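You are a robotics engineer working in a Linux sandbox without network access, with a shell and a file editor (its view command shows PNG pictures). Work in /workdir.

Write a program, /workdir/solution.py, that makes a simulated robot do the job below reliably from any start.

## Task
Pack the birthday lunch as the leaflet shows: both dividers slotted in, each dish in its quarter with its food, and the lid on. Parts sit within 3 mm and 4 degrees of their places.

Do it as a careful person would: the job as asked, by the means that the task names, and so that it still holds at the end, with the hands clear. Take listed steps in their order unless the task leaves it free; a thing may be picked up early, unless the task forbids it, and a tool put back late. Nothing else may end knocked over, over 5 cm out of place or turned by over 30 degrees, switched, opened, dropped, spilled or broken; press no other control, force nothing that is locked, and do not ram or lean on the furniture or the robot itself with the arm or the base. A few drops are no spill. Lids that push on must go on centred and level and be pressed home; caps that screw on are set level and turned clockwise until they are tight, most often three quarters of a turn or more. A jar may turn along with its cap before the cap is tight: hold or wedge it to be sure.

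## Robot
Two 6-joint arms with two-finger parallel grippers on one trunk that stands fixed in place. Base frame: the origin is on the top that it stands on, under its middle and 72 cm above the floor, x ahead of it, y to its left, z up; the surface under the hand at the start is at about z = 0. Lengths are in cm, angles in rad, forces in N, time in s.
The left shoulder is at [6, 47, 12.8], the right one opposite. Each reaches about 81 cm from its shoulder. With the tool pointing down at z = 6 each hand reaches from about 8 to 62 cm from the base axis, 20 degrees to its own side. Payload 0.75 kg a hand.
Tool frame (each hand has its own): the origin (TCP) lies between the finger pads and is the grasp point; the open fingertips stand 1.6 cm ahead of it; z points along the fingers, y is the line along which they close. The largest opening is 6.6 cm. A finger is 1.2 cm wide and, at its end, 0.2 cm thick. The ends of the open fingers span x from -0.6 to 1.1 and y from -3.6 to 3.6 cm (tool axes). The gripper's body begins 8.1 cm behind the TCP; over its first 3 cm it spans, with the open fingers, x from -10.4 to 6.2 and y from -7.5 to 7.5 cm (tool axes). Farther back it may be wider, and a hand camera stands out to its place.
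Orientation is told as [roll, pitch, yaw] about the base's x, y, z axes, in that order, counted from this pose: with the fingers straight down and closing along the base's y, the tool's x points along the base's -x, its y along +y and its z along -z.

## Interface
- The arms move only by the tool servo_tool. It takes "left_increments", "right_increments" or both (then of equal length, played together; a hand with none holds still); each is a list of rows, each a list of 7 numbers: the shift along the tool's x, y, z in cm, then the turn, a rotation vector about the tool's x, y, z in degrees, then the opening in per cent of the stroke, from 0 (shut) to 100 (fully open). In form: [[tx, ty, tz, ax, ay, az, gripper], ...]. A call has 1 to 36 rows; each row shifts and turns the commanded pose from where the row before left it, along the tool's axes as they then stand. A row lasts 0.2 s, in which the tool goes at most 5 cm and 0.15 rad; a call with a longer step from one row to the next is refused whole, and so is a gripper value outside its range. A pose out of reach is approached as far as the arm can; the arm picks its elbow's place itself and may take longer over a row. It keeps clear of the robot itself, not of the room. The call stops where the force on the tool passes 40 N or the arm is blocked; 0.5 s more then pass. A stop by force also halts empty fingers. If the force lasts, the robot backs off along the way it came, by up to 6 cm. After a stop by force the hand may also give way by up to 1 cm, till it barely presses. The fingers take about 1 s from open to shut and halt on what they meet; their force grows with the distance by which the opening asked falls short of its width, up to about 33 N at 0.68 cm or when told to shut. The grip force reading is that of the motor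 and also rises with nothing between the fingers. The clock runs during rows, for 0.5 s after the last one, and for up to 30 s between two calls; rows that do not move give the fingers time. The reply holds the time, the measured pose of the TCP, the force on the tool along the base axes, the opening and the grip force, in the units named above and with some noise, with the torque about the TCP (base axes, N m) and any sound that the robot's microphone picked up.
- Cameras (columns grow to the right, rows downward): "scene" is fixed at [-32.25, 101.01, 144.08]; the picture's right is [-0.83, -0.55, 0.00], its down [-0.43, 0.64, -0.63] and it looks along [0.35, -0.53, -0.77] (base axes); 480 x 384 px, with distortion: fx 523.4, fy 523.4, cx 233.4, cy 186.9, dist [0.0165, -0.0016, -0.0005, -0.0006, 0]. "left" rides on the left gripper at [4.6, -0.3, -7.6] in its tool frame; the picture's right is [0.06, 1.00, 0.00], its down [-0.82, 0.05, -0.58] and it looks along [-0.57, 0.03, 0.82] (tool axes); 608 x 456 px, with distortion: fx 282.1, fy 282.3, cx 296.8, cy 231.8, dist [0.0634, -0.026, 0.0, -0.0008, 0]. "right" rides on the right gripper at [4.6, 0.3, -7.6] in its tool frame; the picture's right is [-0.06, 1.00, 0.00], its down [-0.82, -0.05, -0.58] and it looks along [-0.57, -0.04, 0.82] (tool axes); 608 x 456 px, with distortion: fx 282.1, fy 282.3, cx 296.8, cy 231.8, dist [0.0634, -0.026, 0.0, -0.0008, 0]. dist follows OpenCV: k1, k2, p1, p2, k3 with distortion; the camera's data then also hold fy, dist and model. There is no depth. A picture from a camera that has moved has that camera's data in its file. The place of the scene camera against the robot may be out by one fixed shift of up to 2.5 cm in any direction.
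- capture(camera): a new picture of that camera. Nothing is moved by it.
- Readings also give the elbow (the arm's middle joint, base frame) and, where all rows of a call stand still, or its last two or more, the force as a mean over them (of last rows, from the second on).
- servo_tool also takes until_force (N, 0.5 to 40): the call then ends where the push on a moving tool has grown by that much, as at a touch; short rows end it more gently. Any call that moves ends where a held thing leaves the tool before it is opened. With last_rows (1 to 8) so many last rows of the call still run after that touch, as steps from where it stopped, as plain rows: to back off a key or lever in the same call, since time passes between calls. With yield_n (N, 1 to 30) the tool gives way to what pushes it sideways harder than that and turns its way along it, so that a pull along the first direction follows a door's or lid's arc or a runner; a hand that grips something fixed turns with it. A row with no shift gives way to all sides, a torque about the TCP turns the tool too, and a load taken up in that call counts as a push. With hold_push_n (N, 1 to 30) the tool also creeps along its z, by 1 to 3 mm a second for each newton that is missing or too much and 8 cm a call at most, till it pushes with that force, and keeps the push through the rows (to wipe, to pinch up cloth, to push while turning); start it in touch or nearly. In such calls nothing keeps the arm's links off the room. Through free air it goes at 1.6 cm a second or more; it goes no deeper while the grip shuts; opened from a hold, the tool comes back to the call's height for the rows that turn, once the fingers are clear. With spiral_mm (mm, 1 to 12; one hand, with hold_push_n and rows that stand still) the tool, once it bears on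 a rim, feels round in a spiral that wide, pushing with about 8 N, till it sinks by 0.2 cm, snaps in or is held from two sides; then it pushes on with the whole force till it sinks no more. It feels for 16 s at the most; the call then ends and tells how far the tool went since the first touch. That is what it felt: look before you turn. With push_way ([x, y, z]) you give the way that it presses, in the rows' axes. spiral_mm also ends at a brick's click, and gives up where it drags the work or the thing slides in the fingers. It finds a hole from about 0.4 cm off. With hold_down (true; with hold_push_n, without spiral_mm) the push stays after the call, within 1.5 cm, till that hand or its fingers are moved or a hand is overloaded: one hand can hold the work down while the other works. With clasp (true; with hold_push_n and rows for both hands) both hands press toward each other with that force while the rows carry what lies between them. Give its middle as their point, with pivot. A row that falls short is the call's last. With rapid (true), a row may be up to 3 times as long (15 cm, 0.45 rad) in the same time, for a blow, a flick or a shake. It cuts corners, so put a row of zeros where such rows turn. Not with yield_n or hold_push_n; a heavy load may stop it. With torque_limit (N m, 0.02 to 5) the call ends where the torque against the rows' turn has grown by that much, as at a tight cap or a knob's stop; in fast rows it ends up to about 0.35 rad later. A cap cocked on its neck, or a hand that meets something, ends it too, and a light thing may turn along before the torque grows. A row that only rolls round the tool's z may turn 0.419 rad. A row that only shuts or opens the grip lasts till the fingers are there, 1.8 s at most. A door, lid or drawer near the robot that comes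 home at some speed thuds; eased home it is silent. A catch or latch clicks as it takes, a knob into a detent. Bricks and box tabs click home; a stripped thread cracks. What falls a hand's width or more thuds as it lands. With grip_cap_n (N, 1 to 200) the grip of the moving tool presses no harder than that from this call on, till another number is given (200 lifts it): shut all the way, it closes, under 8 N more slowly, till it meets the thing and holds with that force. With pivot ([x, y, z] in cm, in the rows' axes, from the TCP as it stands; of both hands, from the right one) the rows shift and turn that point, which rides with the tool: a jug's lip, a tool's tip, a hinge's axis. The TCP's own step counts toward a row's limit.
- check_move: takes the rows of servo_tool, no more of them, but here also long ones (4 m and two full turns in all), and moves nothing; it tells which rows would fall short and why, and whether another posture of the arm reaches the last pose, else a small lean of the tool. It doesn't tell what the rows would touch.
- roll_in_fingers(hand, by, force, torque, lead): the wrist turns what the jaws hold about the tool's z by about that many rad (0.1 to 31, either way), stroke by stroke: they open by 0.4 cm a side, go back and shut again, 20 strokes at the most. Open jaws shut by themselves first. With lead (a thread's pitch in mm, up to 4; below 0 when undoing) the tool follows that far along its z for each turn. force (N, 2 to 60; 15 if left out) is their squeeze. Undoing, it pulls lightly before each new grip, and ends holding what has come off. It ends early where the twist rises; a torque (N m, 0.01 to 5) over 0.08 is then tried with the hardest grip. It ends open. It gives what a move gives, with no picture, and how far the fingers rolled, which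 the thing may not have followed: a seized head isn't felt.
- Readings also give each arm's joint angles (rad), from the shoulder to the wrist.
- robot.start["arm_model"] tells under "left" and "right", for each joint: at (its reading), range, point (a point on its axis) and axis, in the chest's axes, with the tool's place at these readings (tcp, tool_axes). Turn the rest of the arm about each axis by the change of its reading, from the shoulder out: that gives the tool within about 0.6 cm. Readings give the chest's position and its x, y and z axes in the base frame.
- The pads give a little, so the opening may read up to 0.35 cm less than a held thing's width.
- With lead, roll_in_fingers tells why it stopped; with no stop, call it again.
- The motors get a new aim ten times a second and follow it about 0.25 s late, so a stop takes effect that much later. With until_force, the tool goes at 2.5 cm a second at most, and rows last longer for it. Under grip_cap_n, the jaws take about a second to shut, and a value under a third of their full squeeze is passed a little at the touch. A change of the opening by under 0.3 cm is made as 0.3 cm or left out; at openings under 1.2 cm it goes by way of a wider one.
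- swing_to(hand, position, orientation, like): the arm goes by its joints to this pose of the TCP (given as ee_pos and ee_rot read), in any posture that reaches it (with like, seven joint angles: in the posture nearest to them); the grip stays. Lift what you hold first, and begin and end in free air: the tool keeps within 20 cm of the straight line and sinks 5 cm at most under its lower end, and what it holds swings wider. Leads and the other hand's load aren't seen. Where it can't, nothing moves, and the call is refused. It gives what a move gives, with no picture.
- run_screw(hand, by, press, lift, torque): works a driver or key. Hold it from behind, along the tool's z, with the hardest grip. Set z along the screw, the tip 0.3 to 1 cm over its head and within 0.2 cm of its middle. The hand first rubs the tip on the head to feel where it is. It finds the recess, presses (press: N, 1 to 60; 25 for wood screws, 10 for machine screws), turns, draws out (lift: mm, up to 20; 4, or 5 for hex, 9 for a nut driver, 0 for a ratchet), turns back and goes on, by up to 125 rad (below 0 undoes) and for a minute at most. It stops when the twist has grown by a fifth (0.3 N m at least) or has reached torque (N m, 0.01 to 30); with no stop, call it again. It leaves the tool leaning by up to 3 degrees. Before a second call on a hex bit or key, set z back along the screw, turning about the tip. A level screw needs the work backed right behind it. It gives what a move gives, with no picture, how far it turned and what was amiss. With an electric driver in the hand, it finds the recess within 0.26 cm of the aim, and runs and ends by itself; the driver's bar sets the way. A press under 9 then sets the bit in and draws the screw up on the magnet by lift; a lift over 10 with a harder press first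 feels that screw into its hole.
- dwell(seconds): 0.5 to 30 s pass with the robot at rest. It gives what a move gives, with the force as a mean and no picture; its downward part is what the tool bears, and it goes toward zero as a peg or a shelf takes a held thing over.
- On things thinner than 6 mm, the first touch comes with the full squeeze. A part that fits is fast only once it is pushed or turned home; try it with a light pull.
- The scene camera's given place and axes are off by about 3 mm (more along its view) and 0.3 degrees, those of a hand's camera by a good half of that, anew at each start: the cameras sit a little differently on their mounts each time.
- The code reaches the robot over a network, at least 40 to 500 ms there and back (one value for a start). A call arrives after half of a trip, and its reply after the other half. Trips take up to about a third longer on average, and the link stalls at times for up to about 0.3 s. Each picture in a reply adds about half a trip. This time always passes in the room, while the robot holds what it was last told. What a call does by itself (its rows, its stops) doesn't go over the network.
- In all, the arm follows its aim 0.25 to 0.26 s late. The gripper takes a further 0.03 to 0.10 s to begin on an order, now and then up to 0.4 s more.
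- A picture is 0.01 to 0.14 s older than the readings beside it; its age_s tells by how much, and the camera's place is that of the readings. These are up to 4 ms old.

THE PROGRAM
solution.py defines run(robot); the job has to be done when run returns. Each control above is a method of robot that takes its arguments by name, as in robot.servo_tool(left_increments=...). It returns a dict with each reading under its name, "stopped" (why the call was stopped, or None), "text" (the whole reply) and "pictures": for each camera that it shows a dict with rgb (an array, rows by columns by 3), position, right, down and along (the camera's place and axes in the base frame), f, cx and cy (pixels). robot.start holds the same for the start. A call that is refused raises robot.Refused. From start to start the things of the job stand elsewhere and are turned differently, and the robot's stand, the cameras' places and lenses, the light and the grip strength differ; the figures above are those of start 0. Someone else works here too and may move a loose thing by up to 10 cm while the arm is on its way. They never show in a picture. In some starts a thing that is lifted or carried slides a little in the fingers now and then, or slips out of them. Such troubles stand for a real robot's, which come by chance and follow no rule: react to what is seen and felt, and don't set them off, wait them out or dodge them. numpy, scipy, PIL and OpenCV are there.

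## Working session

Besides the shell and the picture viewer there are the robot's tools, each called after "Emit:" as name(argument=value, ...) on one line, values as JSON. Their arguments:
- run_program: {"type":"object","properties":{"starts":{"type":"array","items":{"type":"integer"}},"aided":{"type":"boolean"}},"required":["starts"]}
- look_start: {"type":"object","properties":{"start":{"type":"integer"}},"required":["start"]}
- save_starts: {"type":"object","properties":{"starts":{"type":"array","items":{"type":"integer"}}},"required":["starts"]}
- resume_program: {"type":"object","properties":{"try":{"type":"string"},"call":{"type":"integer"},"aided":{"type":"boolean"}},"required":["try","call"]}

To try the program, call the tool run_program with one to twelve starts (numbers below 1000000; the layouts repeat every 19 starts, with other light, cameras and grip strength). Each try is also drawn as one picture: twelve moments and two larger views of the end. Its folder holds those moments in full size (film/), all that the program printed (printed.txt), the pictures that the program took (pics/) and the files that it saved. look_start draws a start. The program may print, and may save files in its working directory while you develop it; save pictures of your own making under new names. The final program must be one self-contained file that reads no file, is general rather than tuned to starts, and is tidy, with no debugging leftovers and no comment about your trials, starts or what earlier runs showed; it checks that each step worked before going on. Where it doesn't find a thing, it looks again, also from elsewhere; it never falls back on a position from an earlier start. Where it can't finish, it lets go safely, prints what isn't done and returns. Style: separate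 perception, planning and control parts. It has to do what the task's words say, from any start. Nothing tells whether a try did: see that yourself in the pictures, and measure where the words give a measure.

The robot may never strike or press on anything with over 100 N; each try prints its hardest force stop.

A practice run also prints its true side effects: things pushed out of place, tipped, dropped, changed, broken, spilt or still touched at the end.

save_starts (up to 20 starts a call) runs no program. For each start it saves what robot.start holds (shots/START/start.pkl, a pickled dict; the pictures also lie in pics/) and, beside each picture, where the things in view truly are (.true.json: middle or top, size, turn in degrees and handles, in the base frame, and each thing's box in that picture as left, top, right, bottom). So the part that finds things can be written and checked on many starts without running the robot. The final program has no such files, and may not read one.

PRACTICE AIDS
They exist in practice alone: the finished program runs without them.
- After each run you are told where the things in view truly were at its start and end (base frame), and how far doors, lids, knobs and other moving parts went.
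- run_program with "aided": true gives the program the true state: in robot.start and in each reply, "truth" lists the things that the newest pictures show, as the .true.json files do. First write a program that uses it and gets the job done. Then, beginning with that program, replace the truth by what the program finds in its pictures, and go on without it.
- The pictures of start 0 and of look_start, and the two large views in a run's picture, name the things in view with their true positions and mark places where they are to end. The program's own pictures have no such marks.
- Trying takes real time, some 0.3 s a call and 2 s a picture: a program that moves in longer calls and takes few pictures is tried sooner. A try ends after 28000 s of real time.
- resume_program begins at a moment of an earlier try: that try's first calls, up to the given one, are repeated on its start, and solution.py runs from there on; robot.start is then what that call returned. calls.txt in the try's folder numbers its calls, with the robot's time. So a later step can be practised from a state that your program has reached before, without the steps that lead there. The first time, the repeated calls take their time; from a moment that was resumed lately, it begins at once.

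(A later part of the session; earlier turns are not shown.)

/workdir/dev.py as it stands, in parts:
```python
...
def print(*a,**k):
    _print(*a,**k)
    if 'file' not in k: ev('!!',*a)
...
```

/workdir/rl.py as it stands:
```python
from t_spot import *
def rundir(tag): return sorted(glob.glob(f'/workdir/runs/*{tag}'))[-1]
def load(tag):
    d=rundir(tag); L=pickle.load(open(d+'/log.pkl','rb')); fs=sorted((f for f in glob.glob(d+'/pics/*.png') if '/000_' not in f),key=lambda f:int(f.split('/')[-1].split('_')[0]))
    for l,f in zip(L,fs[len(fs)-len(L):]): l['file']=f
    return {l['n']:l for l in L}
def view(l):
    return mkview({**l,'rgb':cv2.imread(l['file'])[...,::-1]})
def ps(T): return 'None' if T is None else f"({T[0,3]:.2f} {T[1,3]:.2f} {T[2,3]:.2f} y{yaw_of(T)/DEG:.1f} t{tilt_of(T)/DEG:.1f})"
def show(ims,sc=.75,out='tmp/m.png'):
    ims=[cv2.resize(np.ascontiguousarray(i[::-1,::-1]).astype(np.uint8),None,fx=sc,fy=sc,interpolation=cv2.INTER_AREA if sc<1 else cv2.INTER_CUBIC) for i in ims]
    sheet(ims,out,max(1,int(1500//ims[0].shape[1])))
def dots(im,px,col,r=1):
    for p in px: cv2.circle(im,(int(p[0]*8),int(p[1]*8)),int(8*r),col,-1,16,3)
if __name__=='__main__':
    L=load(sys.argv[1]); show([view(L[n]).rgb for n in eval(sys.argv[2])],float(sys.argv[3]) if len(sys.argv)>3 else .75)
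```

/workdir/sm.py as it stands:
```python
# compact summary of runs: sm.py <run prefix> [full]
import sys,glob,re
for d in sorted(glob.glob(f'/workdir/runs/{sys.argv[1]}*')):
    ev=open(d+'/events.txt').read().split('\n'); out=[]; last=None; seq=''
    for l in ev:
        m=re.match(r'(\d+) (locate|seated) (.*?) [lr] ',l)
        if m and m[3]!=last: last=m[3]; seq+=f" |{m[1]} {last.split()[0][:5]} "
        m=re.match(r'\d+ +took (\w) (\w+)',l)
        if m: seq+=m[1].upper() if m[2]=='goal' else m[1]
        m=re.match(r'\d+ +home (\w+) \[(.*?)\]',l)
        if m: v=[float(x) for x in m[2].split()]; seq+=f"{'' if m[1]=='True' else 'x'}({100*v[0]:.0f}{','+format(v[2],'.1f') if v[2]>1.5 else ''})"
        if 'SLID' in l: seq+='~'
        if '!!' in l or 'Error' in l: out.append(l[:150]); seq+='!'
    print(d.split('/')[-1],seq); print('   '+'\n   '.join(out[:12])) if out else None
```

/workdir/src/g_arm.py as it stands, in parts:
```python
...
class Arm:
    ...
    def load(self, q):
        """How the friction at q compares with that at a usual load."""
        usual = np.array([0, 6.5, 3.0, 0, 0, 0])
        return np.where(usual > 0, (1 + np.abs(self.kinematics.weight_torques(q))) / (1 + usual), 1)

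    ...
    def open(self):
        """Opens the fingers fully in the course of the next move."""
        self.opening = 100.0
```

Emit:
run_program(starts=[56,57,58,60,61,63,65,66,68,69,70,72], aided=true)

```text
start 56: the program ran to its end; ended at 1492 s after 949 calls; force stops 0; side effects: none; picture: runs/027_start56/film.png
truly, at the start (base frame, cm): lacquer lunch case middle [28.0, -15.0, 2.8], turned -90.0 degrees; long divider middle [29.5, -35.0, 2.8], turned 0.0 degrees; short divider middle [29.5, -39.4, 2.8], turned 0.0 degrees; blue oblong dish middle [44.2, 20.3, 1.8], turned -102.0 degrees; green oblong dish middle [41.6, 8.1, 1.8], turned -102.0 degrees; white round dish middle [35.4, 18.1, 2.2], turned -102.0 degrees; pink round dish middle [32.8, 5.8, 2.2], turned -102.0 degrees; grilled salmon piece middle [25.5, 24.8, 1.8], turned -102.0 degrees; omelette slice middle [16.2, 28.5, 1.2], turned -55.0 degrees; omelette slice middle [10.4, 14.7, 1.2], turned -60.0 degrees; simmered pumpkin piece middle [34.9, 31.1, 1.5], turned 97.0 degrees; moulded rice middle [28.5, 12.6, 2.4], turned -102.0 degrees; lacquer lid middle [30.5, -53.5, 1.5], turned 0.0 degrees; cypress serving board middle [33.0, 14.5, 0.4], turned -102.0 degrees; birthday lunch leaflet middle [55.9, -16.5, 13.3], turned -89.0 degrees; divider stand middle [29.5, -37.2, 1.0], turned 0.0 degrees
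truly, at the end (base frame, cm): lacquer lunch case middle [28.3, -14.5, 2.8], turned -90.0 degrees; simmered pumpkin piece middle [33.0, -20.2, 2.5], turned 1.0 degrees; lacquer lid middle [28.3, -14.6, 6.4], turned 90.0 degrees; divider stand middle [29.5, -37.2, 1.0], turned 0.0 degrees; cypress serving board middle [33.0, 14.5, 0.4], turned -102.0 degrees; birthday lunch leaflet middle [55.9, -16.5, 13.3], turned -89.0 degrees
long divider: the long divider did not go all the way down
packed
calls 949 t 1492.0

start 57: the program ran to its end; ended at 1099 s after 744 calls; force stops 0; side effects: none; picture: runs/027_start57/film.png
truly, at the start (base frame, cm): lacquer lunch case middle [27.2, -3.6, 2.8], turned -88.0 degrees; long divider middle [29.5, -20.0, 2.8], turned 0.0 degrees; short divider middle [29.5, -24.4, 2.8], turned 0.0 degrees; blue oblong dish middle [44.2, 35.3, 1.8], turned -102.0 degrees; green oblong dish middle [41.6, 23.1, 1.8], turned -102.0 degrees; white round dish middle [35.4, 33.1, 2.2], turned -102.0 degrees; pink round dish middle [32.8, 20.9, 2.2], turned -102.0 degrees; grilled salmon piece middle [25.5, 39.8, 1.8], turned -102.0 degrees; omelette slice middle [22.4, 39.8, 2.0], turned 169.0 degrees; omelette slice middle [19.3, 25.5, 2.0], turned 139.0 degrees; simmered pumpkin piece middle [32.0, 41.5, 2.3], turned -102.0 degrees; moulded rice middle [26.6, 31.4, 2.4], turned -156.0 degrees; lacquer lid middle [30.5, -38.5, 1.5], turned 0.0 degrees; cypress serving board middle [33.0, 29.5, 0.4], turned -102.0 degrees; divider stand middle [29.5, -22.2, 1.0], turned 0.0 degrees; birthday lunch leaflet middle [56.2, -1.8, 13.3], turned -92.0 degrees
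truly, at the end (base frame, cm): lacquer lunch case middle [27.0, -3.8, 2.8], turned -88.0 degrees; long divider middle [27.1, -3.7, 2.6], turned -88.0 degrees; short divider middle [27.0, -3.7, 2.6], turned 2.0 degrees; blue oblong dish middle [31.5, 2.0, 1.6], turned -89.0 degrees; green oblong dish middle [22.4, -9.7, 1.6], turned 93.0 degrees; white round dish middle [31.9, -9.5, 2.0], turned -173.0 degrees; pink round dish middle [22.1, 1.8, 2.0], turned 166.0 degrees; grilled salmon piece middle [31.5, 2.1, 2.0], turned -87.0 degrees; omelette slice middle [22.3, -7.7, 2.2], turned -88.0 degrees; omelette slice middle [22.5, -11.7, 2.2], turned -89.0 degrees; simmered pumpkin piece middle [32.0, -9.5, 2.5], turned -88.0 degrees; moulded rice middle [22.0, 1.9, 2.6], turned -16.0 degrees; lacquer lid middle [27.0, -3.8, 6.4], turned 92.0 degrees; cypress serving board middle [33.0, 29.5, 0.4], turned -102.0 degrees; divider stand middle [29.5, -22.3, 1.0], turned 0.0 degrees
packed
calls 744 t 1098.4

start 58: the program ran to its end; ended at 963 s after 692 calls; force stops 0; side effects: none; picture: runs/027_start58/film.png
truly, at the start (base frame, cm): lacquer lunch case middle [26.6, -18.3, 2.8], turned -95.0 degrees; long divider middle [28.4, -34.9, 2.8], turned 1.0 degrees; short divider middle [28.5, -39.3, 2.8], turned 1.0 degrees; blue oblong dish middle [44.2, 20.3, 1.8], turned -102.0 degrees; green oblong dish middle [41.6, 8.1, 1.8], turned -102.0 degrees; white round dish middle [35.4, 18.1, 2.2], turned -102.0 degrees; pink round dish middle [32.8, 5.8, 2.2], turned -102.0 degrees; grilled salmon piece middle [25.5, 24.8, 1.8], turned -102.0 degrees; omelette slice middle [23.0, 26.9, 2.0], turned 169.0 degrees; omelette slice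 middle [8.9, 4.2, 1.2], turned 155.0 degrees; simmered pumpkin piece middle [37.1, 24.2, 2.3], turned 166.0 degrees; moulded rice middle [28.5, 12.6, 2.4], turned -102.0 degrees; lacquer lid middle [30.5, -53.5, 1.5], turned 0.0 degrees; cypress serving board middle [33.0, 14.5, 0.4], turned -102.0 degrees; divider stand middle [28.5, -37.1, 1.0], turned 1.0 degrees; birthday lunch leaflet middle [56.8, -15.8, 13.3], turned -91.0 degrees
truly, at the end (base frame, cm): lacquer lunch case middle [26.6, -18.5, 2.8], turned -95.0 degrees; simmered pumpkin piece middle [30.8, -24.7, 2.5], turned -5.0 degrees; lacquer lid middle [26.6, -18.5, 6.4], turned 85.0 degrees; divider stand middle [28.5, -37.2, 1.0], turned 1.0 degrees; cypress serving board middle [33.0, 14.5, 0.4], turned -102.0 degrees; birthday lunch leaflet middle [56.8, -15.8, 13.3], turned -91.0 degrees
packed
calls 692 t 963.0

start 60: the program ran to its end; ended at 1300 s after 953 calls; force stops 0; side effects: none; picture: runs/027_start60/film.png
truly, at the start (base frame, cm): lacquer lunch case middle [26.9, -1.0, 2.8], turned -94.0 degrees; long divider middle [29.5, -20.0, 2.8], turned 0.0 degrees; short divider middle [29.5, -24.4, 2.8], turned 0.0 degrees; blue oblong dish middle [45.0, 35.6, 1.8], turned -104.0 degrees; green oblong dish middle [42.0, 23.5, 1.8], turned -104.0 degrees; white round dish middle [36.2, 33.6, 2.2], turned -104.0 degrees; pink round dish middle [33.2, 21.5, 2.2], turned -104.0 degrees; grilled salmon piece middle [30.4, 41.5, 1.8], turned 93.0 degrees; omelette slice middle [24.3, 31.9, 2.0], turned -104.0 degrees; omelette slice middle [16.1, 20.0, 1.7], turned -120.0 degrees; simmered pumpkin piece middle [38.3, 46.8, 1.5], turned -11.0 degrees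; moulded rice middle [29.1, 28.3, 2.4], turned -104.0 degrees; lacquer lid middle [30.5, -38.5, 1.5], turned 0.0 degrees; cypress serving board middle [33.7, 30.1, 0.4], turned -104.0 degrees; divider stand middle [29.5, -22.2, 1.0], turned 0.0 degrees; birthday lunch leaflet middle [57.1, -0.4, 13.3], turned -91.0 degrees
truly, at the end (base frame, cm): lacquer lunch case middle [26.9, -1.0, 2.8], turned -94.0 degrees; long divider middle [26.9, -1.0, 2.6], turned -94.0 degrees; short divider middle [26.9, -1.0, 2.6], turned -4.0 degrees; blue oblong dish middle [32.1, 4.3, 1.6], turned -94.0 degrees; green oblong dish middle [21.8, -6.6, 1.6], turned 86.0 degrees; white round dish middle [31.3, -7.3, 2.0], turned 143.0 degrees; pink round dish middle [22.6, 5.3, 2.0], turned 97.0 degrees; grilled salmon piece middle [32.1, 4.3, 2.0], turned -93.0 degrees; omelette slice middle [22.1, -4.5, 2.2], turned -95.0 degrees; omelette slice middle [21.6, -8.6, 2.2], turned -94.0 degrees; simmered pumpkin piece middle [31.2, -7.2, 2.5], turned -95.0 degrees; moulded rice middle [22.6, 5.2, 2.5], turned -167.0 degrees; lacquer lid middle [26.9, -1.0, 6.4], turned 86.0 degrees; cypress serving board middle [33.7, 30.1, 0.4], turned -104.0 degrees; divider stand middle [29.4, -22.5, 1.0], turned 0.0 degrees
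packed
calls 953 t 1300.2

start 61: the program ran to its end; ended at 981 s after 672 calls; force stops 0; side effects: none; picture: runs/027_start61/film.png
truly, at the start (base frame, cm): lacquer lunch case middle [27.2, -6.3, 2.8], turned -93.0 degrees; long divider middle [29.5, -25.0, 2.8], turned 0.0 degrees; short divider middle [29.5, -29.4, 2.8], turned 0.0 degrees; blue oblong dish middle [44.2, 30.3, 1.8], turned -102.0 degrees; green oblong dish middle [41.6, 18.1, 1.8], turned -102.0 degrees; white round dish middle [35.4, 28.1, 2.2], turned -102.0 degrees; pink round dish middle [32.8, 15.8, 2.2], turned -102.0 degrees; grilled salmon piece middle [27.5, 33.7, 1.8], turned 69.0 degrees; omelette slice middle [22.4, 38.9, 2.0], turned 93.0 degrees; omelette slice middle [18.3, 17.3, 2.0], turned 71.0 degrees; simmered pumpkin piece middle [32.7, 40.8, 1.9], turned -59.0 degrees; moulded rice middle [28.5, 22.6, 2.4], turned -102.0 degrees; lacquer lid middle [30.5, -43.5, 1.5], turned 0.0 degrees; cypress serving board middle [33.0, 24.5, 0.4], turned -102.0 degrees; divider stand middle [29.5, -27.2, 1.0], turned 0.0 degrees; birthday lunch leaflet middle [55.5, -5.0, 13.3], turned -90.0 degrees
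truly, at the end (base frame, cm): lacquer lunch case middle [27.5, -6.3, 2.8], turned -93.0 degrees; short divider middle [27.5, -6.3, 2.6], turned -3.0 degrees; simmered pumpkin piece middle [31.8, -12.4, 2.5], turned -3.0 degrees; lacquer lid middle [27.4, -6.4, 6.4], turned 87.0 degrees; divider stand middle [29.5, -27.1, 1.0], turned 0.0 degrees; cypress serving board middle [33.0, 24.5, 0.4], turned -102.0 degrees
short divider: the short divider is not where it was seen
white dish: the white dish lies elsewhere than it was seen
packed
calls 672 t 981.0

start 63: the program ran to its end; ended at 959 s after 671 calls; force stops 0; side effects: none; picture: runs/027_start63/film.png
truly, at the start (base frame, cm): lacquer lunch case middle [26.7, -16.5, 2.8], turned -95.0 degrees; long divider middle [29.3, -35.5, 2.8], turned 0.0 degrees; short divider middle [29.3, -39.9, 2.8], turned 0.0 degrees; blue oblong dish middle [44.2, 20.3, 1.8], turned -102.0 degrees; green oblong dish middle [41.6, 8.1, 1.8], turned -102.0 degrees; white round dish middle [35.4, 18.1, 2.2], turned -102.0 degrees; pink round dish middle [32.8, 5.8, 2.2], turned -102.0 degrees; grilled salmon piece middle [25.5, 24.8, 1.8], turned -102.0 degrees; omelette slice middle [13.2, 31.8, 1.2], turned -141.0 degrees; omelette slice middle [17.3, 17.3, 1.2], turned 22.0 degrees; simmered pumpkin piece middle [32.0, 26.5, 2.3], turned -102.0 degrees; moulded rice middle [28.5, 12.6, 2.4], turned -102.0 degrees; lacquer lid middle [30.5, -53.5, 1.5], turned 0.0 degrees; cypress serving board middle [33.0, 14.5, 0.4], turned -102.0 degrees; divider stand middle [29.3, -37.7, 1.0], turned 0.0 degrees; birthday lunch leaflet middle [56.9, -16.1, 13.3], turned -92.0 degrees
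truly, at the end (base frame, cm): lacquer lunch case middle [26.8, -16.5, 2.8], turned -95.0 degrees; simmered pumpkin piece middle [30.9, -22.6, 2.5], turned -5.0 degrees; lacquer lid middle [26.7, -16.5, 6.4], turned 85.0 degrees; divider stand middle [29.3, -37.7, 1.0], turned 0.0 degrees; cypress serving board middle [33.0, 14.5, 0.4], turned -102.0 degrees; birthday lunch leaflet middle [56.9, -16.1, 13.3], turned -92.0 degrees
packed
calls 671 t 959.4

start 65: the program ran to its end; ended at 1000 s after 676 calls; force stops 0; side effects: none; picture: runs/027_start65/film.png
truly, at the start (base frame, cm): lacquer lunch case middle [28.0, 15.0, 2.8], turned -90.0 degrees; long divider middle [28.0, -4.9, 2.8], turned -4.0 degrees; short divider middle [27.7, -9.3, 2.8], turned -4.0 degrees; blue oblong dish middle [44.2, 50.3, 1.8], turned -102.0 degrees; green oblong dish middle [41.6, 38.1, 1.8], turned -102.0 degrees; white round dish middle [35.4, 48.1, 2.2], turned -102.0 degrees; pink round dish middle [32.8, 35.9, 2.2], turned -102.0 degrees; grilled salmon piece middle [25.5, 54.8, 1.8], turned -102.0 degrees; omelette slice middle [18.3, 58.7, 1.2], turned -108.0 degrees; omelette slice middle [15.4, 33.6, 1.6], turned -157.0 degrees; simmered pumpkin piece middle [36.0, 55.7, 2.3], turned 103.0 degrees; moulded rice middle [25.1, 46.9, 2.4], turned -41.0 degrees; lacquer lid middle [30.5, -23.5, 1.5], turned 0.0 degrees; cypress serving board middle [33.0, 44.5, 0.4], turned -102.0 degrees; birthday lunch leaflet middle [56.9, 15.3, 13.3], turned -90.0 degrees
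truly, at the end (base frame, cm): lacquer lunch case middle [28.1, 14.9, 2.8], turned -90.0 degrees; long divider middle [28.2, 14.9, 2.6], turned -90.0 degrees; short divider middle [28.1, 14.9, 2.6], turned 0.0 degrees; blue oblong dish middle [32.8, 20.7, 1.6], turned 90.0 degrees; green oblong dish middle [23.5, 9.0, 1.6], turned 89.0 degrees; white round dish middle [32.7, 9.1, 2.0], turned 162.0 degrees; pink round dish middle [23.4, 20.6, 2.0], turned 171.0 degrees; grilled salmon piece middle [32.7, 20.7, 2.0], turned -88.0 degrees; simmered pumpkin piece middle [32.8, 9.1, 2.5], turned 90.0 degrees; lacquer lid middle [28.1, 14.8, 6.4], turned 90.0 degrees; cypress serving board middle [33.0, 44.5, 0.4], turned -102.0 degrees; divider stand middle [27.8, -7.0, 1.0], turned -4.0 degrees; birthday lunch leaflet middle [56.9, 15.3, 13.3], turned -90.0 degrees
lid: the lid has slid in the fingers
packed
calls 676 t 999.5

start 66: the program ran to its end; ended at 829 s after 551 calls; force stops 0; side effects: none; picture: runs/027_start66/film.png
truly, at the start (base frame, cm): lacquer lunch case middle [28.0, -5.0, 2.8], turned -90.0 degrees; long divider middle [29.0, -25.2, 2.8], turned -6.0 degrees; short divider middle [28.6, -29.6, 2.8], turned -6.0 degrees; blue oblong dish middle [44.2, 30.3, 1.8], turned -102.0 degrees; green oblong dish middle [41.6, 18.1, 1.8], turned -102.0 degrees; white round dish middle [32.4, 25.6, 2.2], turned -42.0 degrees; pink round dish middle [32.8, 15.8, 2.2], turned -102.0 degrees; grilled salmon piece middle [25.5, 34.8, 1.8], turned -102.0 degrees; omelette slice middle [16.4, 33.1, 1.2], turned -36.0 degrees; omelette slice middle [12.7, 18.0, 1.2], turned -108.0 degrees; simmered pumpkin piece middle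 [35.4, 40.4, 1.8], turned 44.0 degrees; moulded rice middle [25.1, 28.3, 2.4], turned 0.0 degrees; lacquer lid middle [30.5, -43.5, 1.5], turned 0.0 degrees; cypress serving board middle [33.0, 24.5, 0.4], turned -102.0 degrees; birthday lunch leaflet middle [55.5, -5.0, 13.3], turned -90.0 degrees; divider stand middle [28.8, -27.4, 1.0], turned -6.0 degrees
truly, at the end (base frame, cm): lacquer lunch case middle [27.8, -5.4, 2.8], turned -90.0 degrees; long divider middle [27.8, -5.4, 2.6], turned 90.0 degrees; short divider middle [27.8, -5.5, 2.6], turned 180.0 degrees; blue oblong dish middle [32.5, 0.4, 1.6], turned 89.0 degrees; green oblong dish middle [23.1, -11.4, 1.6], turned 90.0 degrees; white round dish middle [32.5, -11.4, 2.0], turned -113.0 degrees; pink round dish middle [23.0, 0.4, 2.0], turned 165.0 degrees; grilled salmon piece middle [32.4, 0.4, 2.0], turned -88.0 degrees; omelette slice middle [23.0, -9.3, 2.2], turned -90.0 degrees; omelette slice middle [23.0, -13.3, 2.2], turned -91.0 degrees; simmered pumpkin piece middle [32.4, -11.4, 2.5], turned -90.0 degrees; moulded rice middle [23.0, 0.4, 2.6], turned -18.0 degrees; lacquer lid middle [27.8, -5.5, 6.4], turned 90.0 degrees; divider stand middle [28.7, -27.5, 1.0], turned -5.0 degrees; cypress serving board middle [33.0, 24.5, 0.4], turned -102.0 degrees
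packed
calls 551 t 828.7

start 68: the program ran to its end; ended at 1120 s after 609 calls; force stops 0; side effects: none; picture: runs/027_start68/film.png
truly, at the start (base frame, cm): lacquer lunch case middle [27.5, 4.3, 2.8], turned -91.0 degrees; long divider middle [29.5, -15.0, 2.8], turned 0.0 degrees; short divider middle [29.5, -19.4, 2.8], turned 0.0 degrees; blue oblong dish middle [44.2, 40.3, 1.8], turned -102.0 degrees; green oblong dish middle [41.6, 28.1, 1.8], turned -102.0 degrees; white round dish middle [35.4, 38.1, 2.2], turned -102.0 degrees; pink round dish middle [32.8, 25.8, 2.2], turned -102.0 degrees; grilled salmon piece middle [25.5, 44.8, 1.8], turned -102.0 degrees; omelette slice middle [23.6, 36.0, 2.0], turned -102.0 degrees; omelette slice middle [14.6, 31.7, 1.2], turned -119.0 degrees; simmered pumpkin piece middle [32.0, 46.5, 2.3], turned -102.0 degrees; moulded rice middle [28.5, 32.6, 2.4], turned -102.0 degrees; lacquer lid middle [30.5, -33.5, 1.5], turned 0.0 degrees; cypress serving board middle [33.0, 34.5, 0.4], turned -102.0 degrees; divider stand middle [29.5, -17.2, 1.0], turned 0.0 degrees; birthday lunch leaflet middle [56.4, 3.5, 13.3], turned -91.0 degrees
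truly, at the end (base frame, cm): lacquer lunch case middle [27.6, 4.3, 2.8], turned -92.0 degrees; long divider middle [27.7, 4.3, 2.6], turned 88.0 degrees; short divider middle [27.7, 4.4, 2.6], turned 178.0 degrees; blue oblong dish middle [32.5, 9.9, 1.6], turned -92.0 degrees; green oblong dish middle [22.9, -1.5, 1.6], turned 89.0 degrees; white round dish middle [32.3, -1.6, 2.0], turned 124.0 degrees; pink round dish middle [23.0, 10.2, 2.0], turned 167.0 degrees; grilled salmon piece middle [32.6, 9.8, 2.0], turned -90.0 degrees; omelette slice middle [22.9, 0.6, 2.2], turned -92.0 degrees; omelette slice middle [22.6, -3.4, 2.2], turned -91.0 degrees; simmered pumpkin piece middle [32.2, -1.6, 2.5], turned -1.0 degrees; moulded rice middle [22.9, 10.2, 2.6], turned -20.0 degrees; lacquer lid middle [27.6, 4.3, 6.4], turned 89.0 degrees; cypress serving board middle [33.0, 34.5, 0.4], turned -102.0 degrees; divider stand middle [29.5, -17.3, 1.0], turned 0.0 degrees
long divider: the long divider did not go all the way down
pumpkin: the left arm stopped: stopped in row 10 (left hand): the held thing left the tool; the commanded pose is now the measured one
The pumpkin slipped out of the fingers.
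pumpkin: the left arm stopped: stopped in row 5 (left hand): the held thing left the tool; the commanded pose is now the measured one
The pumpkin slipped out of the fingers.
packed
calls 609 t 1119.6

start 69: the program ran to its end; ended at 1283 s after 678 calls; force stops 0; side effects: none; picture: runs/027_start69/film.png
truly, at the start (base frame, cm): lacquer lunch case middle [28.0, -5.0, 2.8], turned -90.0 degrees; long divider middle [28.7, -24.9, 2.8], turned 5.0 degrees; short divider middle [29.1, -29.3, 2.8], turned 5.0 degrees; blue oblong dish middle [44.2, 30.3, 1.8], turned -102.0 degrees; green oblong dish middle [41.6, 18.1, 1.8], turned -102.0 degrees; white round dish middle [35.4, 28.1, 2.2], turned -102.0 degrees; pink round dish middle [32.8, 15.8, 2.2], turned -102.0 degrees; grilled salmon piece middle [27.8, 36.9, 1.8], turned 59.0 degrees; omelette slice middle [18.5, 36.8, 1.2], turned -13.0 degrees; omelette slice middle [9.6, 20.9, 1.2], turned 151.0 degrees; simmered pumpkin piece middle [33.0, 40.7, 1.9], turned 47.0 degrees; moulded rice middle [25.7, 28.5, 2.4], turned 41.0 degrees; lacquer lid middle [30.5, -43.5, 1.5], turned 0.0 degrees; divider stand middle [28.9, -27.1, 1.0], turned 5.0 degrees; birthday lunch leaflet middle [57.3, -6.7, 13.3], turned -92.0 degrees; cypress serving board middle [33.0, 24.5, 0.4], turned -102.0 degrees
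truly, at the end (base frame, cm): lacquer lunch case middle [28.0, -5.3, 2.8], turned -90.0 degrees; simmered pumpkin piece middle [32.5, -11.2, 2.5], turned -90.0 degrees; lacquer lid middle [27.9, -5.3, 6.4], turned 90.0 degrees; divider stand middle [28.9, -27.1, 1.0], turned 5.0 degrees; cypress serving board middle [33.0, 24.5, 0.4], turned -102.0 degrees
pumpkin: the left arm stopped: stopped in row 6 (left hand): the held thing left the tool; the commanded pose is now the measured one
The pumpkin slipped out of the fingers.
pumpkin: the left arm stopped: stopped in row 5 (left hand): the held thing left the tool; the commanded pose is now the measured one
The pumpkin slipped out of the fingers.
packed
calls 678 t 1282.5

start 70: the program ran to its end; ended at 1069 s after 681 calls; force stops 0; side effects: none; picture: runs/027_start70/film.png
truly, at the start (base frame, cm): lacquer lunch case middle [26.8, -18.6, 2.8], turned -87.0 degrees; long divider middle [29.3, -35.4, 2.8], turned -3.0 degrees; short divider middle [29.1, -39.8, 2.8], turned -3.0 degrees; blue oblong dish middle [44.2, 20.3, 1.8], turned -102.0 degrees; green oblong dish middle [41.6, 8.1, 1.8], turned -102.0 degrees; white round dish middle [35.4, 18.1, 2.2], turned -102.0 degrees; pink round dish middle [32.8, 5.8, 2.2], turned -102.0 degrees; grilled salmon piece middle [27.4, 26.9, 1.8], turned -105.0 degrees; omelette slice middle [23.6, 16.0, 2.0], turned -102.0 degrees; omelette slice middle [11.5, 14.1, 1.2], turned 131.0 degrees; simmered pumpkin piece middle [35.5, 30.7, 1.5], turned 67.0 degrees; moulded rice middle [28.5, 12.6, 2.4], turned -102.0 degrees; lacquer lid middle [30.5, -53.5, 1.5], turned 0.0 degrees; cypress serving board middle [33.0, 14.5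, 0.4], turned -102.0 degrees; divider stand middle [29.2, -37.6, 1.0], turned -3.0 degrees; birthday lunch leaflet middle [57.0, -15.4, 13.3], turned -88.0 degrees
truly, at the end (base frame, cm): lacquer lunch case middle [26.9, -18.7, 2.8], turned -87.0 degrees; simmered pumpkin piece middle [31.8, -24.2, 2.5], turned -88.0 degrees; lacquer lid middle [26.8, -18.8, 6.4], turned -87.0 degrees; divider stand middle [29.2, -37.5, 1.0], turned -3.0 degrees; cypress serving board middle [33.0, 14.5, 0.4], turned -102.0 degrees; birthday lunch leaflet middle [57.0, -15.4, 13.3], turned -88.0 degrees
blue dish: the blue dish lies elsewhere than it was seen
packed
calls 681 t 1069.3

start 72: the program ran to its end; ended at 1322 s after 944 calls; force stops 0; side effects: none; picture: runs/027_start72/film.png
truly, at the start (base frame, cm): lacquer lunch case middle [26.5, -6.8, 2.8], turned -93.0 degrees; long divider middle [29.5, -25.0, 2.8], turned 0.0 degrees; short divider middle [29.5, -29.4, 2.8], turned 0.0 degrees; blue oblong dish middle [44.2, 30.3, 1.8], turned -102.0 degrees; green oblong dish middle [41.6, 18.1, 1.8], turned -102.0 degrees; white round dish middle [35.4, 28.1, 2.2], turned -102.0 degrees; pink round dish middle [32.8, 15.9, 2.2], turned -102.0 degrees; grilled salmon piece middle [27.2, 37.6, 1.8], turned 15.0 degrees; omelette slice middle [15.5, 32.1, 1.2], turned 95.0 degrees; omelette slice middle [20.3, 28.5, 2.0], turned 85.0 degrees; simmered pumpkin piece middle [34.0, 42.7, 1.5], turned -9.0 degrees; moulded rice middle [28.5, 22.6, 2.4], turned -102.0 degrees; lacquer lid middle [30.5, -43.5, 1.5], turned 0.0 degrees; cypress serving board middle [33.0, 24.5, 0.4], turned -102.0 degrees; birthday lunch leaflet middle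 [56.2, -10.2, 13.3], turned -93.0 degrees; divider stand middle [29.5, -27.2, 1.0], turned 0.0 degrees
truly, at the end (base frame, cm): lacquer lunch case middle [26.6, -6.8, 2.8], turned -93.0 degrees; long divider middle [26.6, -6.8, 2.6], turned -93.0 degrees; short divider middle [26.6, -6.8, 2.6], turned -3.0 degrees; blue oblong dish middle [31.7, -1.3, 1.6], turned 87.0 degrees; green oblong dish middle [21.6, -12.5, 1.6], turned 88.0 degrees; white round dish middle [31.0, -13.0, 2.0], turned 173.0 degrees; pink round dish middle [22.2, -0.8, 2.0], turned 163.0 degrees; grilled salmon piece middle [31.6, -1.4, 2.0], turned -91.0 degrees; omelette slice middle [21.4, -14.4, 2.2], turned -93.0 degrees; omelette slice middle [21.6, -10.6, 2.2], turned -93.0 degrees; simmered pumpkin piece middle [31.1, -13.0, 2.5], turned 177.0 degrees; moulded rice middle [22.2, -0.8, 2.6], turned 51.0 degrees; lacquer lid middle [26.7, -6.9, 6.4], turned 87.0 degrees; divider stand middle [29.5, -27.2, 1.0], turned 0.0 degrees; cypress serving board middle [33.0, 24.5, 0.4], turned -102.0 degrees; birthday lunch leaflet middle [56.2, -10.2, 13.3], turned -93.0 degrees
salmon: the left arm stopped: stopped in row 13 (left hand): the held thing left the tool; the commanded pose is now the measured one
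The salmon slipped out of the fingers.
pumpkin: the right arm stopped: stopped in row 5 (right hand): the held thing left the tool; the commanded pose is now the measured one
The pumpkin slipped out of the fingers.
packed
calls 944 t 1322.0
```

```bash
cd /workdir && ./py sm.py 027
```

```text
027_start56  |37 long R!R(13) |118 short R(12) |151 pink R(12) |183 white lR~(5) |239 green lR~~(18,2.1) |296 blue L~x(45,2.2)R~(8) |365 omele Rx(22)Rx(24,1.7)Rx(23)Rx(26)Rx(29)Rx(26,1.7)Rx(31)R(25)lRx(22)Rx(20)Rx(24)R(14) |697 salmo Lx(24)R(12) |759 rice Lx(28)R(17) |825 pumpk lR(13,1.5) |881 pink (11) |885 white (14) |889 green (19,2.1) |893 blue (5) |897 omele (23)(14) |905 salmo (14) |909 rice (18) |913 pumpk (18) |917 lid R(15)
   64 !! long divider: the long divider did not go all the way down
027_start57  |39 long R(14) |78 short R(12) |114 pink L(10) |145 white lR(6) |201 green L(4,1.6) |237 blue L~x(29)Lx(19)Lx(19)L(25) |376 omele l~Rx(19)R(3)L(9) |488 salmo Lx(21)Lx(23)L(15) |577 rice L(11) |610 pumpk Lx(22)R(14) |676 pink (11) |680 white (6) |684 green (7,1.6) |688 blue (22) |692 omele (9)(9) |700 salmo (14) |704 rice (10) |708 pumpk (13) |713 lid R(6)
027_start58  |39 long R(11) |75 short R(11) |106 pink R(9) |135 white lR(6) |189 green lR~(6) |241 blue lR(10) |293 omele R~(7)lR(13) |376 salmo lRx(21)Rx(23)Rx(20)R(24) |510 rice Lx(34)R(9) |577 pumpk lR(14) |627 pink (11) |631 white (8) |635 green (3) |639 blue (10) |643 omele (2)(9) |651 salmo (24) |655 rice (8) |659 pumpk (14) |663 lid R(11)
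027_start60  |37 long R(3) |73 short R(10) |111 pink L(6) |143 white L(13) |173 green L~x(24)R(14) |253 blue Lx(22)L(14) |314 omele Lx(27)Rx(22)R(18)L~x(27)Lx(24)Lx(27)R(19) |538 salmo L(15) |570 rice Lx(21)L(10) |625 pumpk Lx(31)R~(12) |724 pink x(26)L(4) |759 white (26) |764 green (13) |768 blue (13) |772 omele (19)(16) |780 salmo (16) |784 rice x(29,7.6)Lx(44,6.7)Lx(42,3.2)L(12) |879 pumpk (16) |883 pink (15) |887 white (23) |892 green (13) |896 blue (14) |900 omele (20)(16) |908 salmo (16) |912 rice (11) |916 pumpk (14) |922 lid R(6)
027_start61  |39 long R(18) |74 short !R(28) |134 pink Lx(28)L(6) |184 white !lR(6) |248 green L~(5) |282 blue L~x(22)L(9) |344 omele L~(7)L~x(23,1.8)R~(7) |447 salmo Lx(19)L(10) |514 rice L(7) |541 pumpk lR(7) |604 pink (8) |608 white (6) |612 green (5) |616 blue (9) |620 omele (10,1.5)(11) |628 salmo (8) |632 rice (9) |636 pumpk (5) |641 lid R(7)
   90 !! short divider: the short divider is not where it was seen
   184 !! white dish: the white dish lies elsewhere than it was seen
027_start63  |37 long R(5) |74 short R(15) |106 pink R(6) |137 white lR(6) |188 green lR~(8) |244 blue Lx(22,3.5)R~x(10,2.5)R~x(8,2.6)R~(12,2.1) |366 omele lR~x(18)R~(11)l~R(14) |492 salmo L(16) |522 rice L(18) |551 pumpk lR(10) |607 pink (3) |611 white (11) |615 green (9) |619 blue (7,2.0) |623 omele (12)(12) |631 salmo (6) |635 rice (18) |639 pumpk (8) |643 lid R(12)
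027_start65  |38 long L(5) |71 short L(20) |116 pink L(7) |146 white L(4) |180 green L~(5) |208 blue L~~(6) |239 omele L(9)L~x(20)L~(7) |362 salmo L(12) |389 rice L(6) |417 pumpk Lx(18)Lx(31)L(11) |499 pink (8) |503 white (24) |507 green (8) |511 blue (7) |515 omele (11)(6) |523 salmo (11) |527 rice (6) |531 pumpk x(32)L(18) |565 pink (8) |569 white (17) |573 green (8) |577 blue (8) |581 omele (9)(5) |589 salmo (11) |593 rice (7) |597 pumpk (11) |603 lid R~!R(5)
   622 !! lid: the lid has slid in the fingers
027_start66  |39 long R(13) |76 short R(6) |117 pink L(6) |145 white lR(5) |197 green L~x(4,2.8)R(14) |276 blue L(6) |312 omele lR(11)L(12) |388 salmo L(12) |418 rice L(10) |448 pumpk L(15) |484 pink (11) |488 white (11) |492 green (15) |496 blue (6) |500 omele (9)(13) |508 salmo (12) |512 rice (11) |516 pumpk (15) |522 lid R(17)
027_start68  |38 long R!L(11) |125 short R(7) |166 pink L(8) |193 white L(5) |223 green L~(17) |253 blue L(17) |285 omele L~(18)L(10) |348 salmo L(16) |378 rice L(15) |413 pumpk L!!!!Lx(28)Rx(29)R(11) |540 pink (7) |544 white (13) |548 green (16) |552 blue (13) |557 omele (15)(11) |566 salmo (25) |570 rice (14) |574 pumpk (10,1.6) |578 lid R(12)
   59 !! long divider: the long divider did not go all the way down
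   426 !! pumpkin: the left arm stopped: stopped in row 10 (left hand): the held thing left the tool; the commanded pose is now the measured one
   427 !! The pumpkin slipped out of the fingers.
   444 !! pumpkin: the left arm stopped: stopped in row 5 (left hand): the held thing left the tool; the commanded pose is now the measured one
   445 !! The pumpkin slipped out of the fingers.
027_start69  |39 long R(8) |75 short R(7) |133 pink Lx(24)L(9) |188 white lR(6) |240 green Lx(19,2.0)R~~(3) |323 blue L~(1) |355 omele lR(5)L(8) |438 salmo L(14) |467 rice L(12) |495 pumpk L!!l!!lRx(22)R(16) |613 pink (9) |617 white (12) |621 green (2) |625 blue (1) |629 omele (2)(10) |637 salmo (13) |641 rice (13) |646 pumpk (16) |650 lid R(6)
   506 !! pumpkin: the left arm stopped: stopped in row 6 (left hand): the held thing left the tool; the commanded pose is now the measured one
   507 !! The pumpkin slipped out of the fingers.
   525 !! pumpkin: the left arm stopped: stopped in row 5 (left hand): the held thing left the tool; the commanded pose is now the measured one
   526 !! The pumpkin slipped out of the fingers.
027_start70  |37 long R(4) |125 short R(12) |162 pink R~(4) |196 white lR~(4) |245 green lR~x(24)R(8) |329 blue l!R~(9) |394 omele lRx(23)R(17)R(13) |506 salmo L~(18) |536 rice L(16) |567 pumpk lR(15) |615 pink (5) |619 white (15) |623 green (7) |627 blue (10) |631 omele (21)(8) |639 salmo (13) |643 rice (16) |647 pumpk (15) |651 lid R(12)
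   354 !! blue dish: the blue dish lies elsewhere than it was seen
027_start72  |39 long R(8) |76 short R(16) |114 pink L(6) |151 white lR(5) |208 green L~x(24,2.6)R~~(16) |295 blue L~x(23)R(11) |374 omele l~R(18)L~x(36)R~x(26)R~x(24)R~(25) |565 salmo L!!Lx(33)Lx(26)Lx(27)Lx(36)L(17) |734 rice L(6) |776 pumpk Lx(69,1.7)!!x(35,4.8)R(17) |872 pink (8) |876 white (19) |880 green (17) |884 blue (10) |888 omele (17)(23) |896 salmo (16) |900 rice (6) |904 pumpk (12) |908 lid R(5)
   579 !! salmon: the left arm stopped: stopped in row 13 (left hand): the held thing left the tool; the commanded pose is now the measured one
   580 !! The salmon slipped out of the fingers.
   836 !! pumpkin: the right arm stopped: stopped in row 5 (right hand): the held thing left the tool; the commanded pose is now the measured one
   837 !! The pumpkin slipped out of the fingers.
```

```bash
cd /workdir && awk '$1>=360 && $1<=700' runs/027_start56/events.txt | grep -v "leads\|confirm" | cut -c1-170
```

```text
361 locate blue dish r 0.83/0.91 (32.45 -8.86 0.61 y90.2 t0.0) true(32.9 -8.7 0.6 y-90.0 t0)
361   home True [0.08 0.01 0.37 0.02] (-5.87 4.78 0.61 y179.6 t0.0)
365 locate omelette r 0.90/0.96 (9.86 14.55 0.01 y-59.2 t0.0) true(10.4 14.7 0.0 y-60.0 t0)
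375   took r goal cost 5.4 pitch 25 w 3.61
376   inhand firm [-0.07 -0.01  0.   -0.01 -0.02  0.02] true(10.5 14.7 7.1 y-59.0 t0) (9.97 14.54 7.15 y-59.2 t0.3)
378   inhand firm [ 0.01 -0.   -0.   -0.01 -0.02  0.02] true(23.4 -28.2 10.5 y-90.0 t1) (23.02 -28.43 10.37 y-89.3 t0.3)
381   inhand firm [-0.    0.   -0.   -0.   -0.02 -0.  ] true(23.5 -22.3 3.4 y-89.0 t0) (23.09 -22.42 3.33 y-89.1 t0.3)
383   steady True 1 [-0.04  0.05 -0.02  0.    0.18  0.02]
389 locate omelette r 0.86/0.96 (22.99 -22.46 1.00 y-90.3 t0.0) true(23.4 -22.3 1.0 y-91.0 t0)
389   home False [0.22 0.   0.97 0.02] (7.66 -4.87 1.00 y-1.0 t0.0)
399   took r goal cost 0.4 pitch 0 w 2.67
400   inhand firm [-0.02 -0.   -0.01  0.05  0.06 -0.17] true(23.4 -22.2 7.1 y-91.0 t0) (23.00 -22.32 7.11 y-91.1 t0.2)
402   inhand firm [ 0.01 -0.01  0.    0.03  0.06 -0.02] true(19.5 -16.1 10.1 y-89.0 t0) (19.12 -16.28 10.13 y-89.6 t0.1)
406   inhand firm [-0.01  0.01 -0.    0.03  0.05 -0.11] true(23.6 -22.3 3.3 y-89.0 t0) (23.06 -22.44 3.26 y-89.1 t0.2)
409   steady True 2 [-0.03 -0.03 -0.06  0.19 -0.    0.01]
415 locate omelette r 0.76/0.99 (23.22 -22.37 1.00 y-91.0 t0.0) true(23.6 -22.3 1.0 y-90.0 t0)
415   home False [0.24 0.   1.69 0.05] (7.59 -4.65 1.00 y-1.7 t0.0)
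424   took r goal cost 0.4 pitch 0 w 2.65
425   inhand firm [-0.03 -0.    0.01  0.03  0.05  0.02] true(23.4 -22.2 7.3 y-91.0 t0) (22.97 -22.30 7.27 y-90.9 t0.2)
427   inhand firm [-0.   -0.01  0.02  0.02  0.06  0.17] true(19.4 -14.3 10.1 y-89.0 t1) (19.01 -14.42 10.23 y-89.3 t0.3)
430   inhand firm [-0.01  0.01  0.01  0.03  0.06  0.02] true(23.6 -22.3 3.2 y-89.0 t0) (23.11 -22.41 3.19 y-89.3 t0.3)
434   steady True 3 [ 0.01 -0.04 -0.03  0.03  0.14 -0.31]
440 locate omelette r 0.77/0.99 (23.26 -22.40 1.00 y-90.4 t0.1) true(23.6 -22.3 1.0 y-90.0 t0)
440   home False [0.23 0.   1.16 0.05] (7.64 -4.63 1.00 y-1.2 t0.1)
449   took r goal cost 0.4 pitch 0 w 2.62
450   inhand firm [-0.04 -0.    0.    0.04  0.03 -0.1 ] true(23.6 -22.3 7.1 y-91.0 t0) (23.18 -22.44 7.10 y-90.9 t0.2)
452   inhand firm [ 0.   -0.01  0.02  0.04  0.02 -0.11] true(19.6 -14.4 10.1 y-89.0 t0) (19.18 -14.51 10.12 y-89.2 t0.2)
455   inhand firm [-0.01  0.    0.    0.04  0.04 -0.07] true(23.6 -22.4 3.3 y-89.0 t0) (23.09 -22.51 3.26 y-89.0 t0.2)
457   steady True 1 [-0.    0.   -0.05  0.25 -0.22 -0.02]
463 locate omelette r 0.77/0.97 (23.23 -22.32 1.00 y-90.7 t0.1) true(23.6 -22.3 1.0 y-90.0 t0)
463   home False [0.26 0.   1.4  0.06] (7.57 -4.65 1.00 y-1.4 t0.1)
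472   took r goal cost 0.4 pitch 0 w 2.65
473   inhand firm [-0.04 -0.01  0.01  0.03  0.03  0.04] true(23.5 -21.9 7.2 y-92.0 t0) (23.10 -22.04 7.17 y-91.3 t0.1)
475   inhand firm [ 0.   -0.    0.02  0.02  0.03  0.01] true(19.5 -16.2 10.2 y-90.0 t0) (19.09 -16.27 10.29 y-89.3 t0.1)
478   inhand firm [-0.01  0.    0.    0.02  0.04  0.01] true(23.7 -22.4 3.3 y-90.0 t0) (23.24 -22.47 3.28 y-89.4 t0.2)
481   steady True 2 [-0.    0.06 -0.11  0.11 -0.04 -0.15]
487 locate omelette r 0.76/0.96 (23.25 -22.30 1.00 y-89.9 t0.1) true(23.6 -22.2 1.0 y-90.0 t0)
487   home False [0.29 0.   0.62 0.07] (7.55 -4.63 1.00 y-0.6 t0.1)
496   took r goal cost 0.4 pitch 0 w 2.65
497   inhand firm [ 0.01 -0.    0.01  0.06  0.06 -0.26] true(23.7 -22.4 7.1 y-90.0 t0) (23.25 -22.49 7.11 y-90.8 t0.2)
499   inhand firm [ 0.   -0.01  0.02  0.04  0.06 -0.14] true(19.4 -14.1 10.1 y-89.0 t0) (19.00 -14.27 10.21 y-89.2 t0.2)
502   inhand firm [-0.01  0.01  0.01  0.03  0.05 -0.11] true(23.7 -22.4 3.4 y-89.0 t0) (23.19 -22.49 3.32 y-89.1 t0.2)
506   steady True 3 [-0.01  0.   -0.05 -0.09 -0.06 -0.1 ]
512 locate omelette r 0.75/0.97 (23.26 -22.31 1.00 y-90.9 t0.1) true(23.6 -22.3 1.0 y-90.0 t0)
512   home False [0.26 0.   1.71 0.05] (7.57 -4.63 1.00 y-1.7 t0.1)
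521   took r goal cost 0.4 pitch 0 w 2.65
522   inhand firm [-0.03 -0.01  0.01  0.03  0.05  0.01] true(23.6 -22.1 7.0 y-92.0 t0) (23.24 -22.14 7.00 y-91.3 t0.1)
524   inhand firm [ 0.   -0.    0.02  0.03  0.05  0.08] true(19.6 -16.2 10.0 y-90.0 t0) (19.24 -16.35 10.06 y-89.4 t0.1)
527   inhand firm [-0.01  0.01  0.01  0.02  0.05  0.09] true(23.7 -22.4 3.3 y-90.0 t0) (23.24 -22.45 3.21 y-89.4 t0.2)
530   steady True 2 [ 0.02  0.04  0.09  0.18 -0.09 -0.15]
536 locate omelette r 0.76/0.96 (23.27 -22.25 1.00 y-90.1 t0.1) true(23.6 -22.2 1.0 y-90.0 t0)
536   home False [0.31 0.   0.93 0.06] (7.52 -4.62 1.00 y-0.9 t0.1)
545   took r goal cost 0.4 pitch 0 w 2.65
546   inhand firm [-0.05 -0.    0.01  0.03  0.04 -0.08] true(23.4 -22.2 7.2 y-91.0 t0) (23.03 -22.27 7.21 y-90.9 t0.3)
548   inhand firm [ 0.   -0.01  0.02  0.02  0.04  0.18] true(19.6 -16.3 10.1 y-90.0 t0) (19.13 -16.36 10.11 y-89.6 t0.1)
551   inhand firm [-0.01  0.01  0.01  0.03  0.04  0.01] true(23.7 -22.4 3.3 y-89.0 t0) (23.20 -22.45 3.23 y-89.2 t0.1)
557   steady True 5 [ 0.02 -0.01  0.12 -0.05  0.08  0.05]
563 locate omelette r 0.75/0.97 (23.29 -22.35 1.00 y-89.4 t0.1) true(23.6 -22.3 1.0 y-89.0 t0)
563   home True [0.25 0.   0.17 0.07] (7.62 -4.61 1.00 y-0.2 t0.1)
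569 locate omelette l 0.97/1.00 (15.55 28.42 -0.00 y-54.9 t0.0) true(16.2 28.5 0.0 y-55.0 t0)
578   took l relay cost 7.2 pitch 0 w 2.67
579   inhand firm [-0.06 -0.01  0.07 -0.02  0.03 -0.23] true(16.4 28.2 7.4 y-56.0 t0) (15.78 28.14 7.18 y-55.1 t0.6)
592 locate omelette r 0.95/0.98 (11.35 0.07 0.01 y89.9 t0.0) true(11.9 0.2 0.0 y90.0 t0)
604   took r goal cost 1.9 pitch 0 w 2.69
605   inhand firm [ 0.03 -0.   -0.03 -0.01  0.09  0.44] true(11.8 0.5 7.1 y88.0 t0) (11.45 0.42 7.23 y89.3 t0.4)
607   inhand firm [ 0.02 -0.01 -0.02  0.    0.09  0.31] true(19.6 -14.3 10.0 y-90.0 t0) (19.19 -14.38 10.05 y-89.7 t0.1)
610   inhand firm [-0.    0.01 -0.02  0.03  0.08 -0.08] true(23.5 -18.2 3.4 y-90.0 t0) (23.00 -18.31 3.32 y-89.3 t0.3)
611   steady True 0 [ 0.01 -0.03  0.01  0.13 -0.38  0.07]
617 locate omelette r 0.90/0.95 (23.21 -18.38 1.00 y-88.4 t0.0) true(23.6 -18.3 1.0 y-89.0 t0)
617   home False [0.22 0.   0.74 0.03] (3.66 -4.63 1.00 y0.7 t0.0)
627   took r goal cost 2.4 pitch 0 w 2.65
628   inhand firm [-0.12 -0.01  0.01  0.04  0.05 -0.11] true(23.7 -18.3 7.1 y-89.0 t0) (23.25 -18.40 7.08 y-88.4 t0.1)
630   inhand firm [ 0.   -0.    0.03  0.03  0.06  0.04] true(19.3 -16.4 10.1 y-90.0 t0) (18.96 -16.53 10.17 y-89.4 t0.1)
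634   inhand firm [-0.02 -0.    0.    0.03  0.06 -0.11] true(23.7 -18.1 3.4 y-90.0 t0) (23.22 -18.17 3.32 y-89.0 t0.2)
638   steady True 3 [ 0.   -0.   -0.02 -0.24  0.05  0.23]
644 locate omelette r 0.89/0.95 (23.19 -18.36 1.00 y-88.9 t0.0) true(23.6 -18.3 1.0 y-89.0 t0)
644   home False [0.2  0.   0.24 0.03] (3.64 -4.66 1.00 y0.2 t0.0)
653   took r goal cost 2.3 pitch 0 w 2.65
654   inhand firm [-0.05 -0.01  0.02  0.04  0.05 -0.25] true(23.6 -18.1 6.9 y-89.0 t0) (23.15 -18.17 6.98 y-88.9 t0.1)
656   inhand firm [0.   0.   0.02 0.02 0.05 0.03] true(19.7 -14.4 10.3 y-90.0 t0) (19.24 -14.51 10.31 y-89.3 t0.0)
659   inhand firm [-0.01  0.01  0.01  0.02  0.04 -0.11] true(23.5 -18.3 3.2 y-89.0 t0) (23.01 -18.39 3.20 y-88.6 t0.1)
663   steady True 3 [-0.    0.03 -0.03 -0.06 -0.2  -0.13]
669 locate omelette r 0.88/1.00 (23.19 -18.30 1.00 y-89.8 t0.0) true(23.6 -18.2 1.0 y-90.0 t0)
669   home False [0.24 0.   0.67 0.03] (3.59 -4.67 1.00 y-0.7 t0.0)
678   took r goal cost 2.1 pitch 0 w 2.65
679   inhand firm [-0.07  0.   -0.    0.05  0.06  0.23] true(23.7 -18.0 7.1 y-91.0 t0) (23.47 -18.06 7.12 y-90.3 t0.1)
681   inhand firm [ 0.01 -0.02 -0.01  0.01  0.04 -0.46] true(23.2 -18.4 10.2 y-90.0 t0) (22.95 -18.55 10.23 y-88.9 t0.1)
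684   inhand firm [-0.01  0.01  0.    0.01  0.07  0.05] true(23.4 -18.4 3.2 y-90.0 t0) (23.05 -18.50 3.17 y-89.1 t0.1)
685   steady True 0 [-0.03  0.03  0.    0.01  0.06  0.24]
691 locate omelette r 0.88/0.96 (23.01 -18.53 1.00 y-89.3 t0.0) true(23.4 -18.5 1.0 y-90.0 t0)
691   home True [0.14 0.   0.1  0.04] (3.80 -4.86 1.00 y-0.1 t0.0)
697 locate salmon l 0.92/0.95 (24.81 24.70 0.80 y-102.2 t0.0) true(25.5 24.8 0.8 y-102.0 t0)
```

```bash
cd /workdir && cat moves.py | head -40; python - <<'EOF'
import pickle
L=pickle.load(open('/workdir/runs/027_start56/log.pkl','rb'))
print(L[100]['truth'][:3])
EOF
```

```text
# when things truly jumped between looks (not held)
from rl import *
for tag in sys.argv[1:]:
  L=load(tag); prev={}; out=[]; held=None
  for n,l in L.items():
    for t in l['truth'] or []:
        if t['name']=='omelette slice': continue
        c=np.r_[t['centre'],t['yaw'],t['tilt']]; p=prev.get(t['name'])
        if p is not None and length(c[:3]-p[1][:3])>1.5 and not any(NAMES.get(L[m]['load'])==t['name'] for m in L if p[0]<=m<=n): out.append(f"{t['name']} {p[0]}->{n} {p[1]} -> {c}")
        prev[t['name']]=(n,c)
  print(tag,*out,sep='\n   ')
[{'name': 'lacquer lunch case', 'centre': [28.2, -14.6, 2.8], 'size': [24.0, 19.6, 5.5], 'yaw': -90.0, 'tilt': 0, 'foot_top_z': [0.0, 5.5]}, {'name': 'long divider', 'centre': [28.2, -14.6, 2.6], 'size': [22.7, 0.5, 4.0], 'yaw': 90.0, 'tilt': 0, 'foot_top_z': [0.6, 4.6]}, {'name': 'short divider', 'centre': [28.2, -14.7, 2.6], 'size': [18.3, 0.5, 4.0], 'yaw': 0.0, 'tilt': 0, 'foot_top_z': [0.6, 4.6]}]
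```

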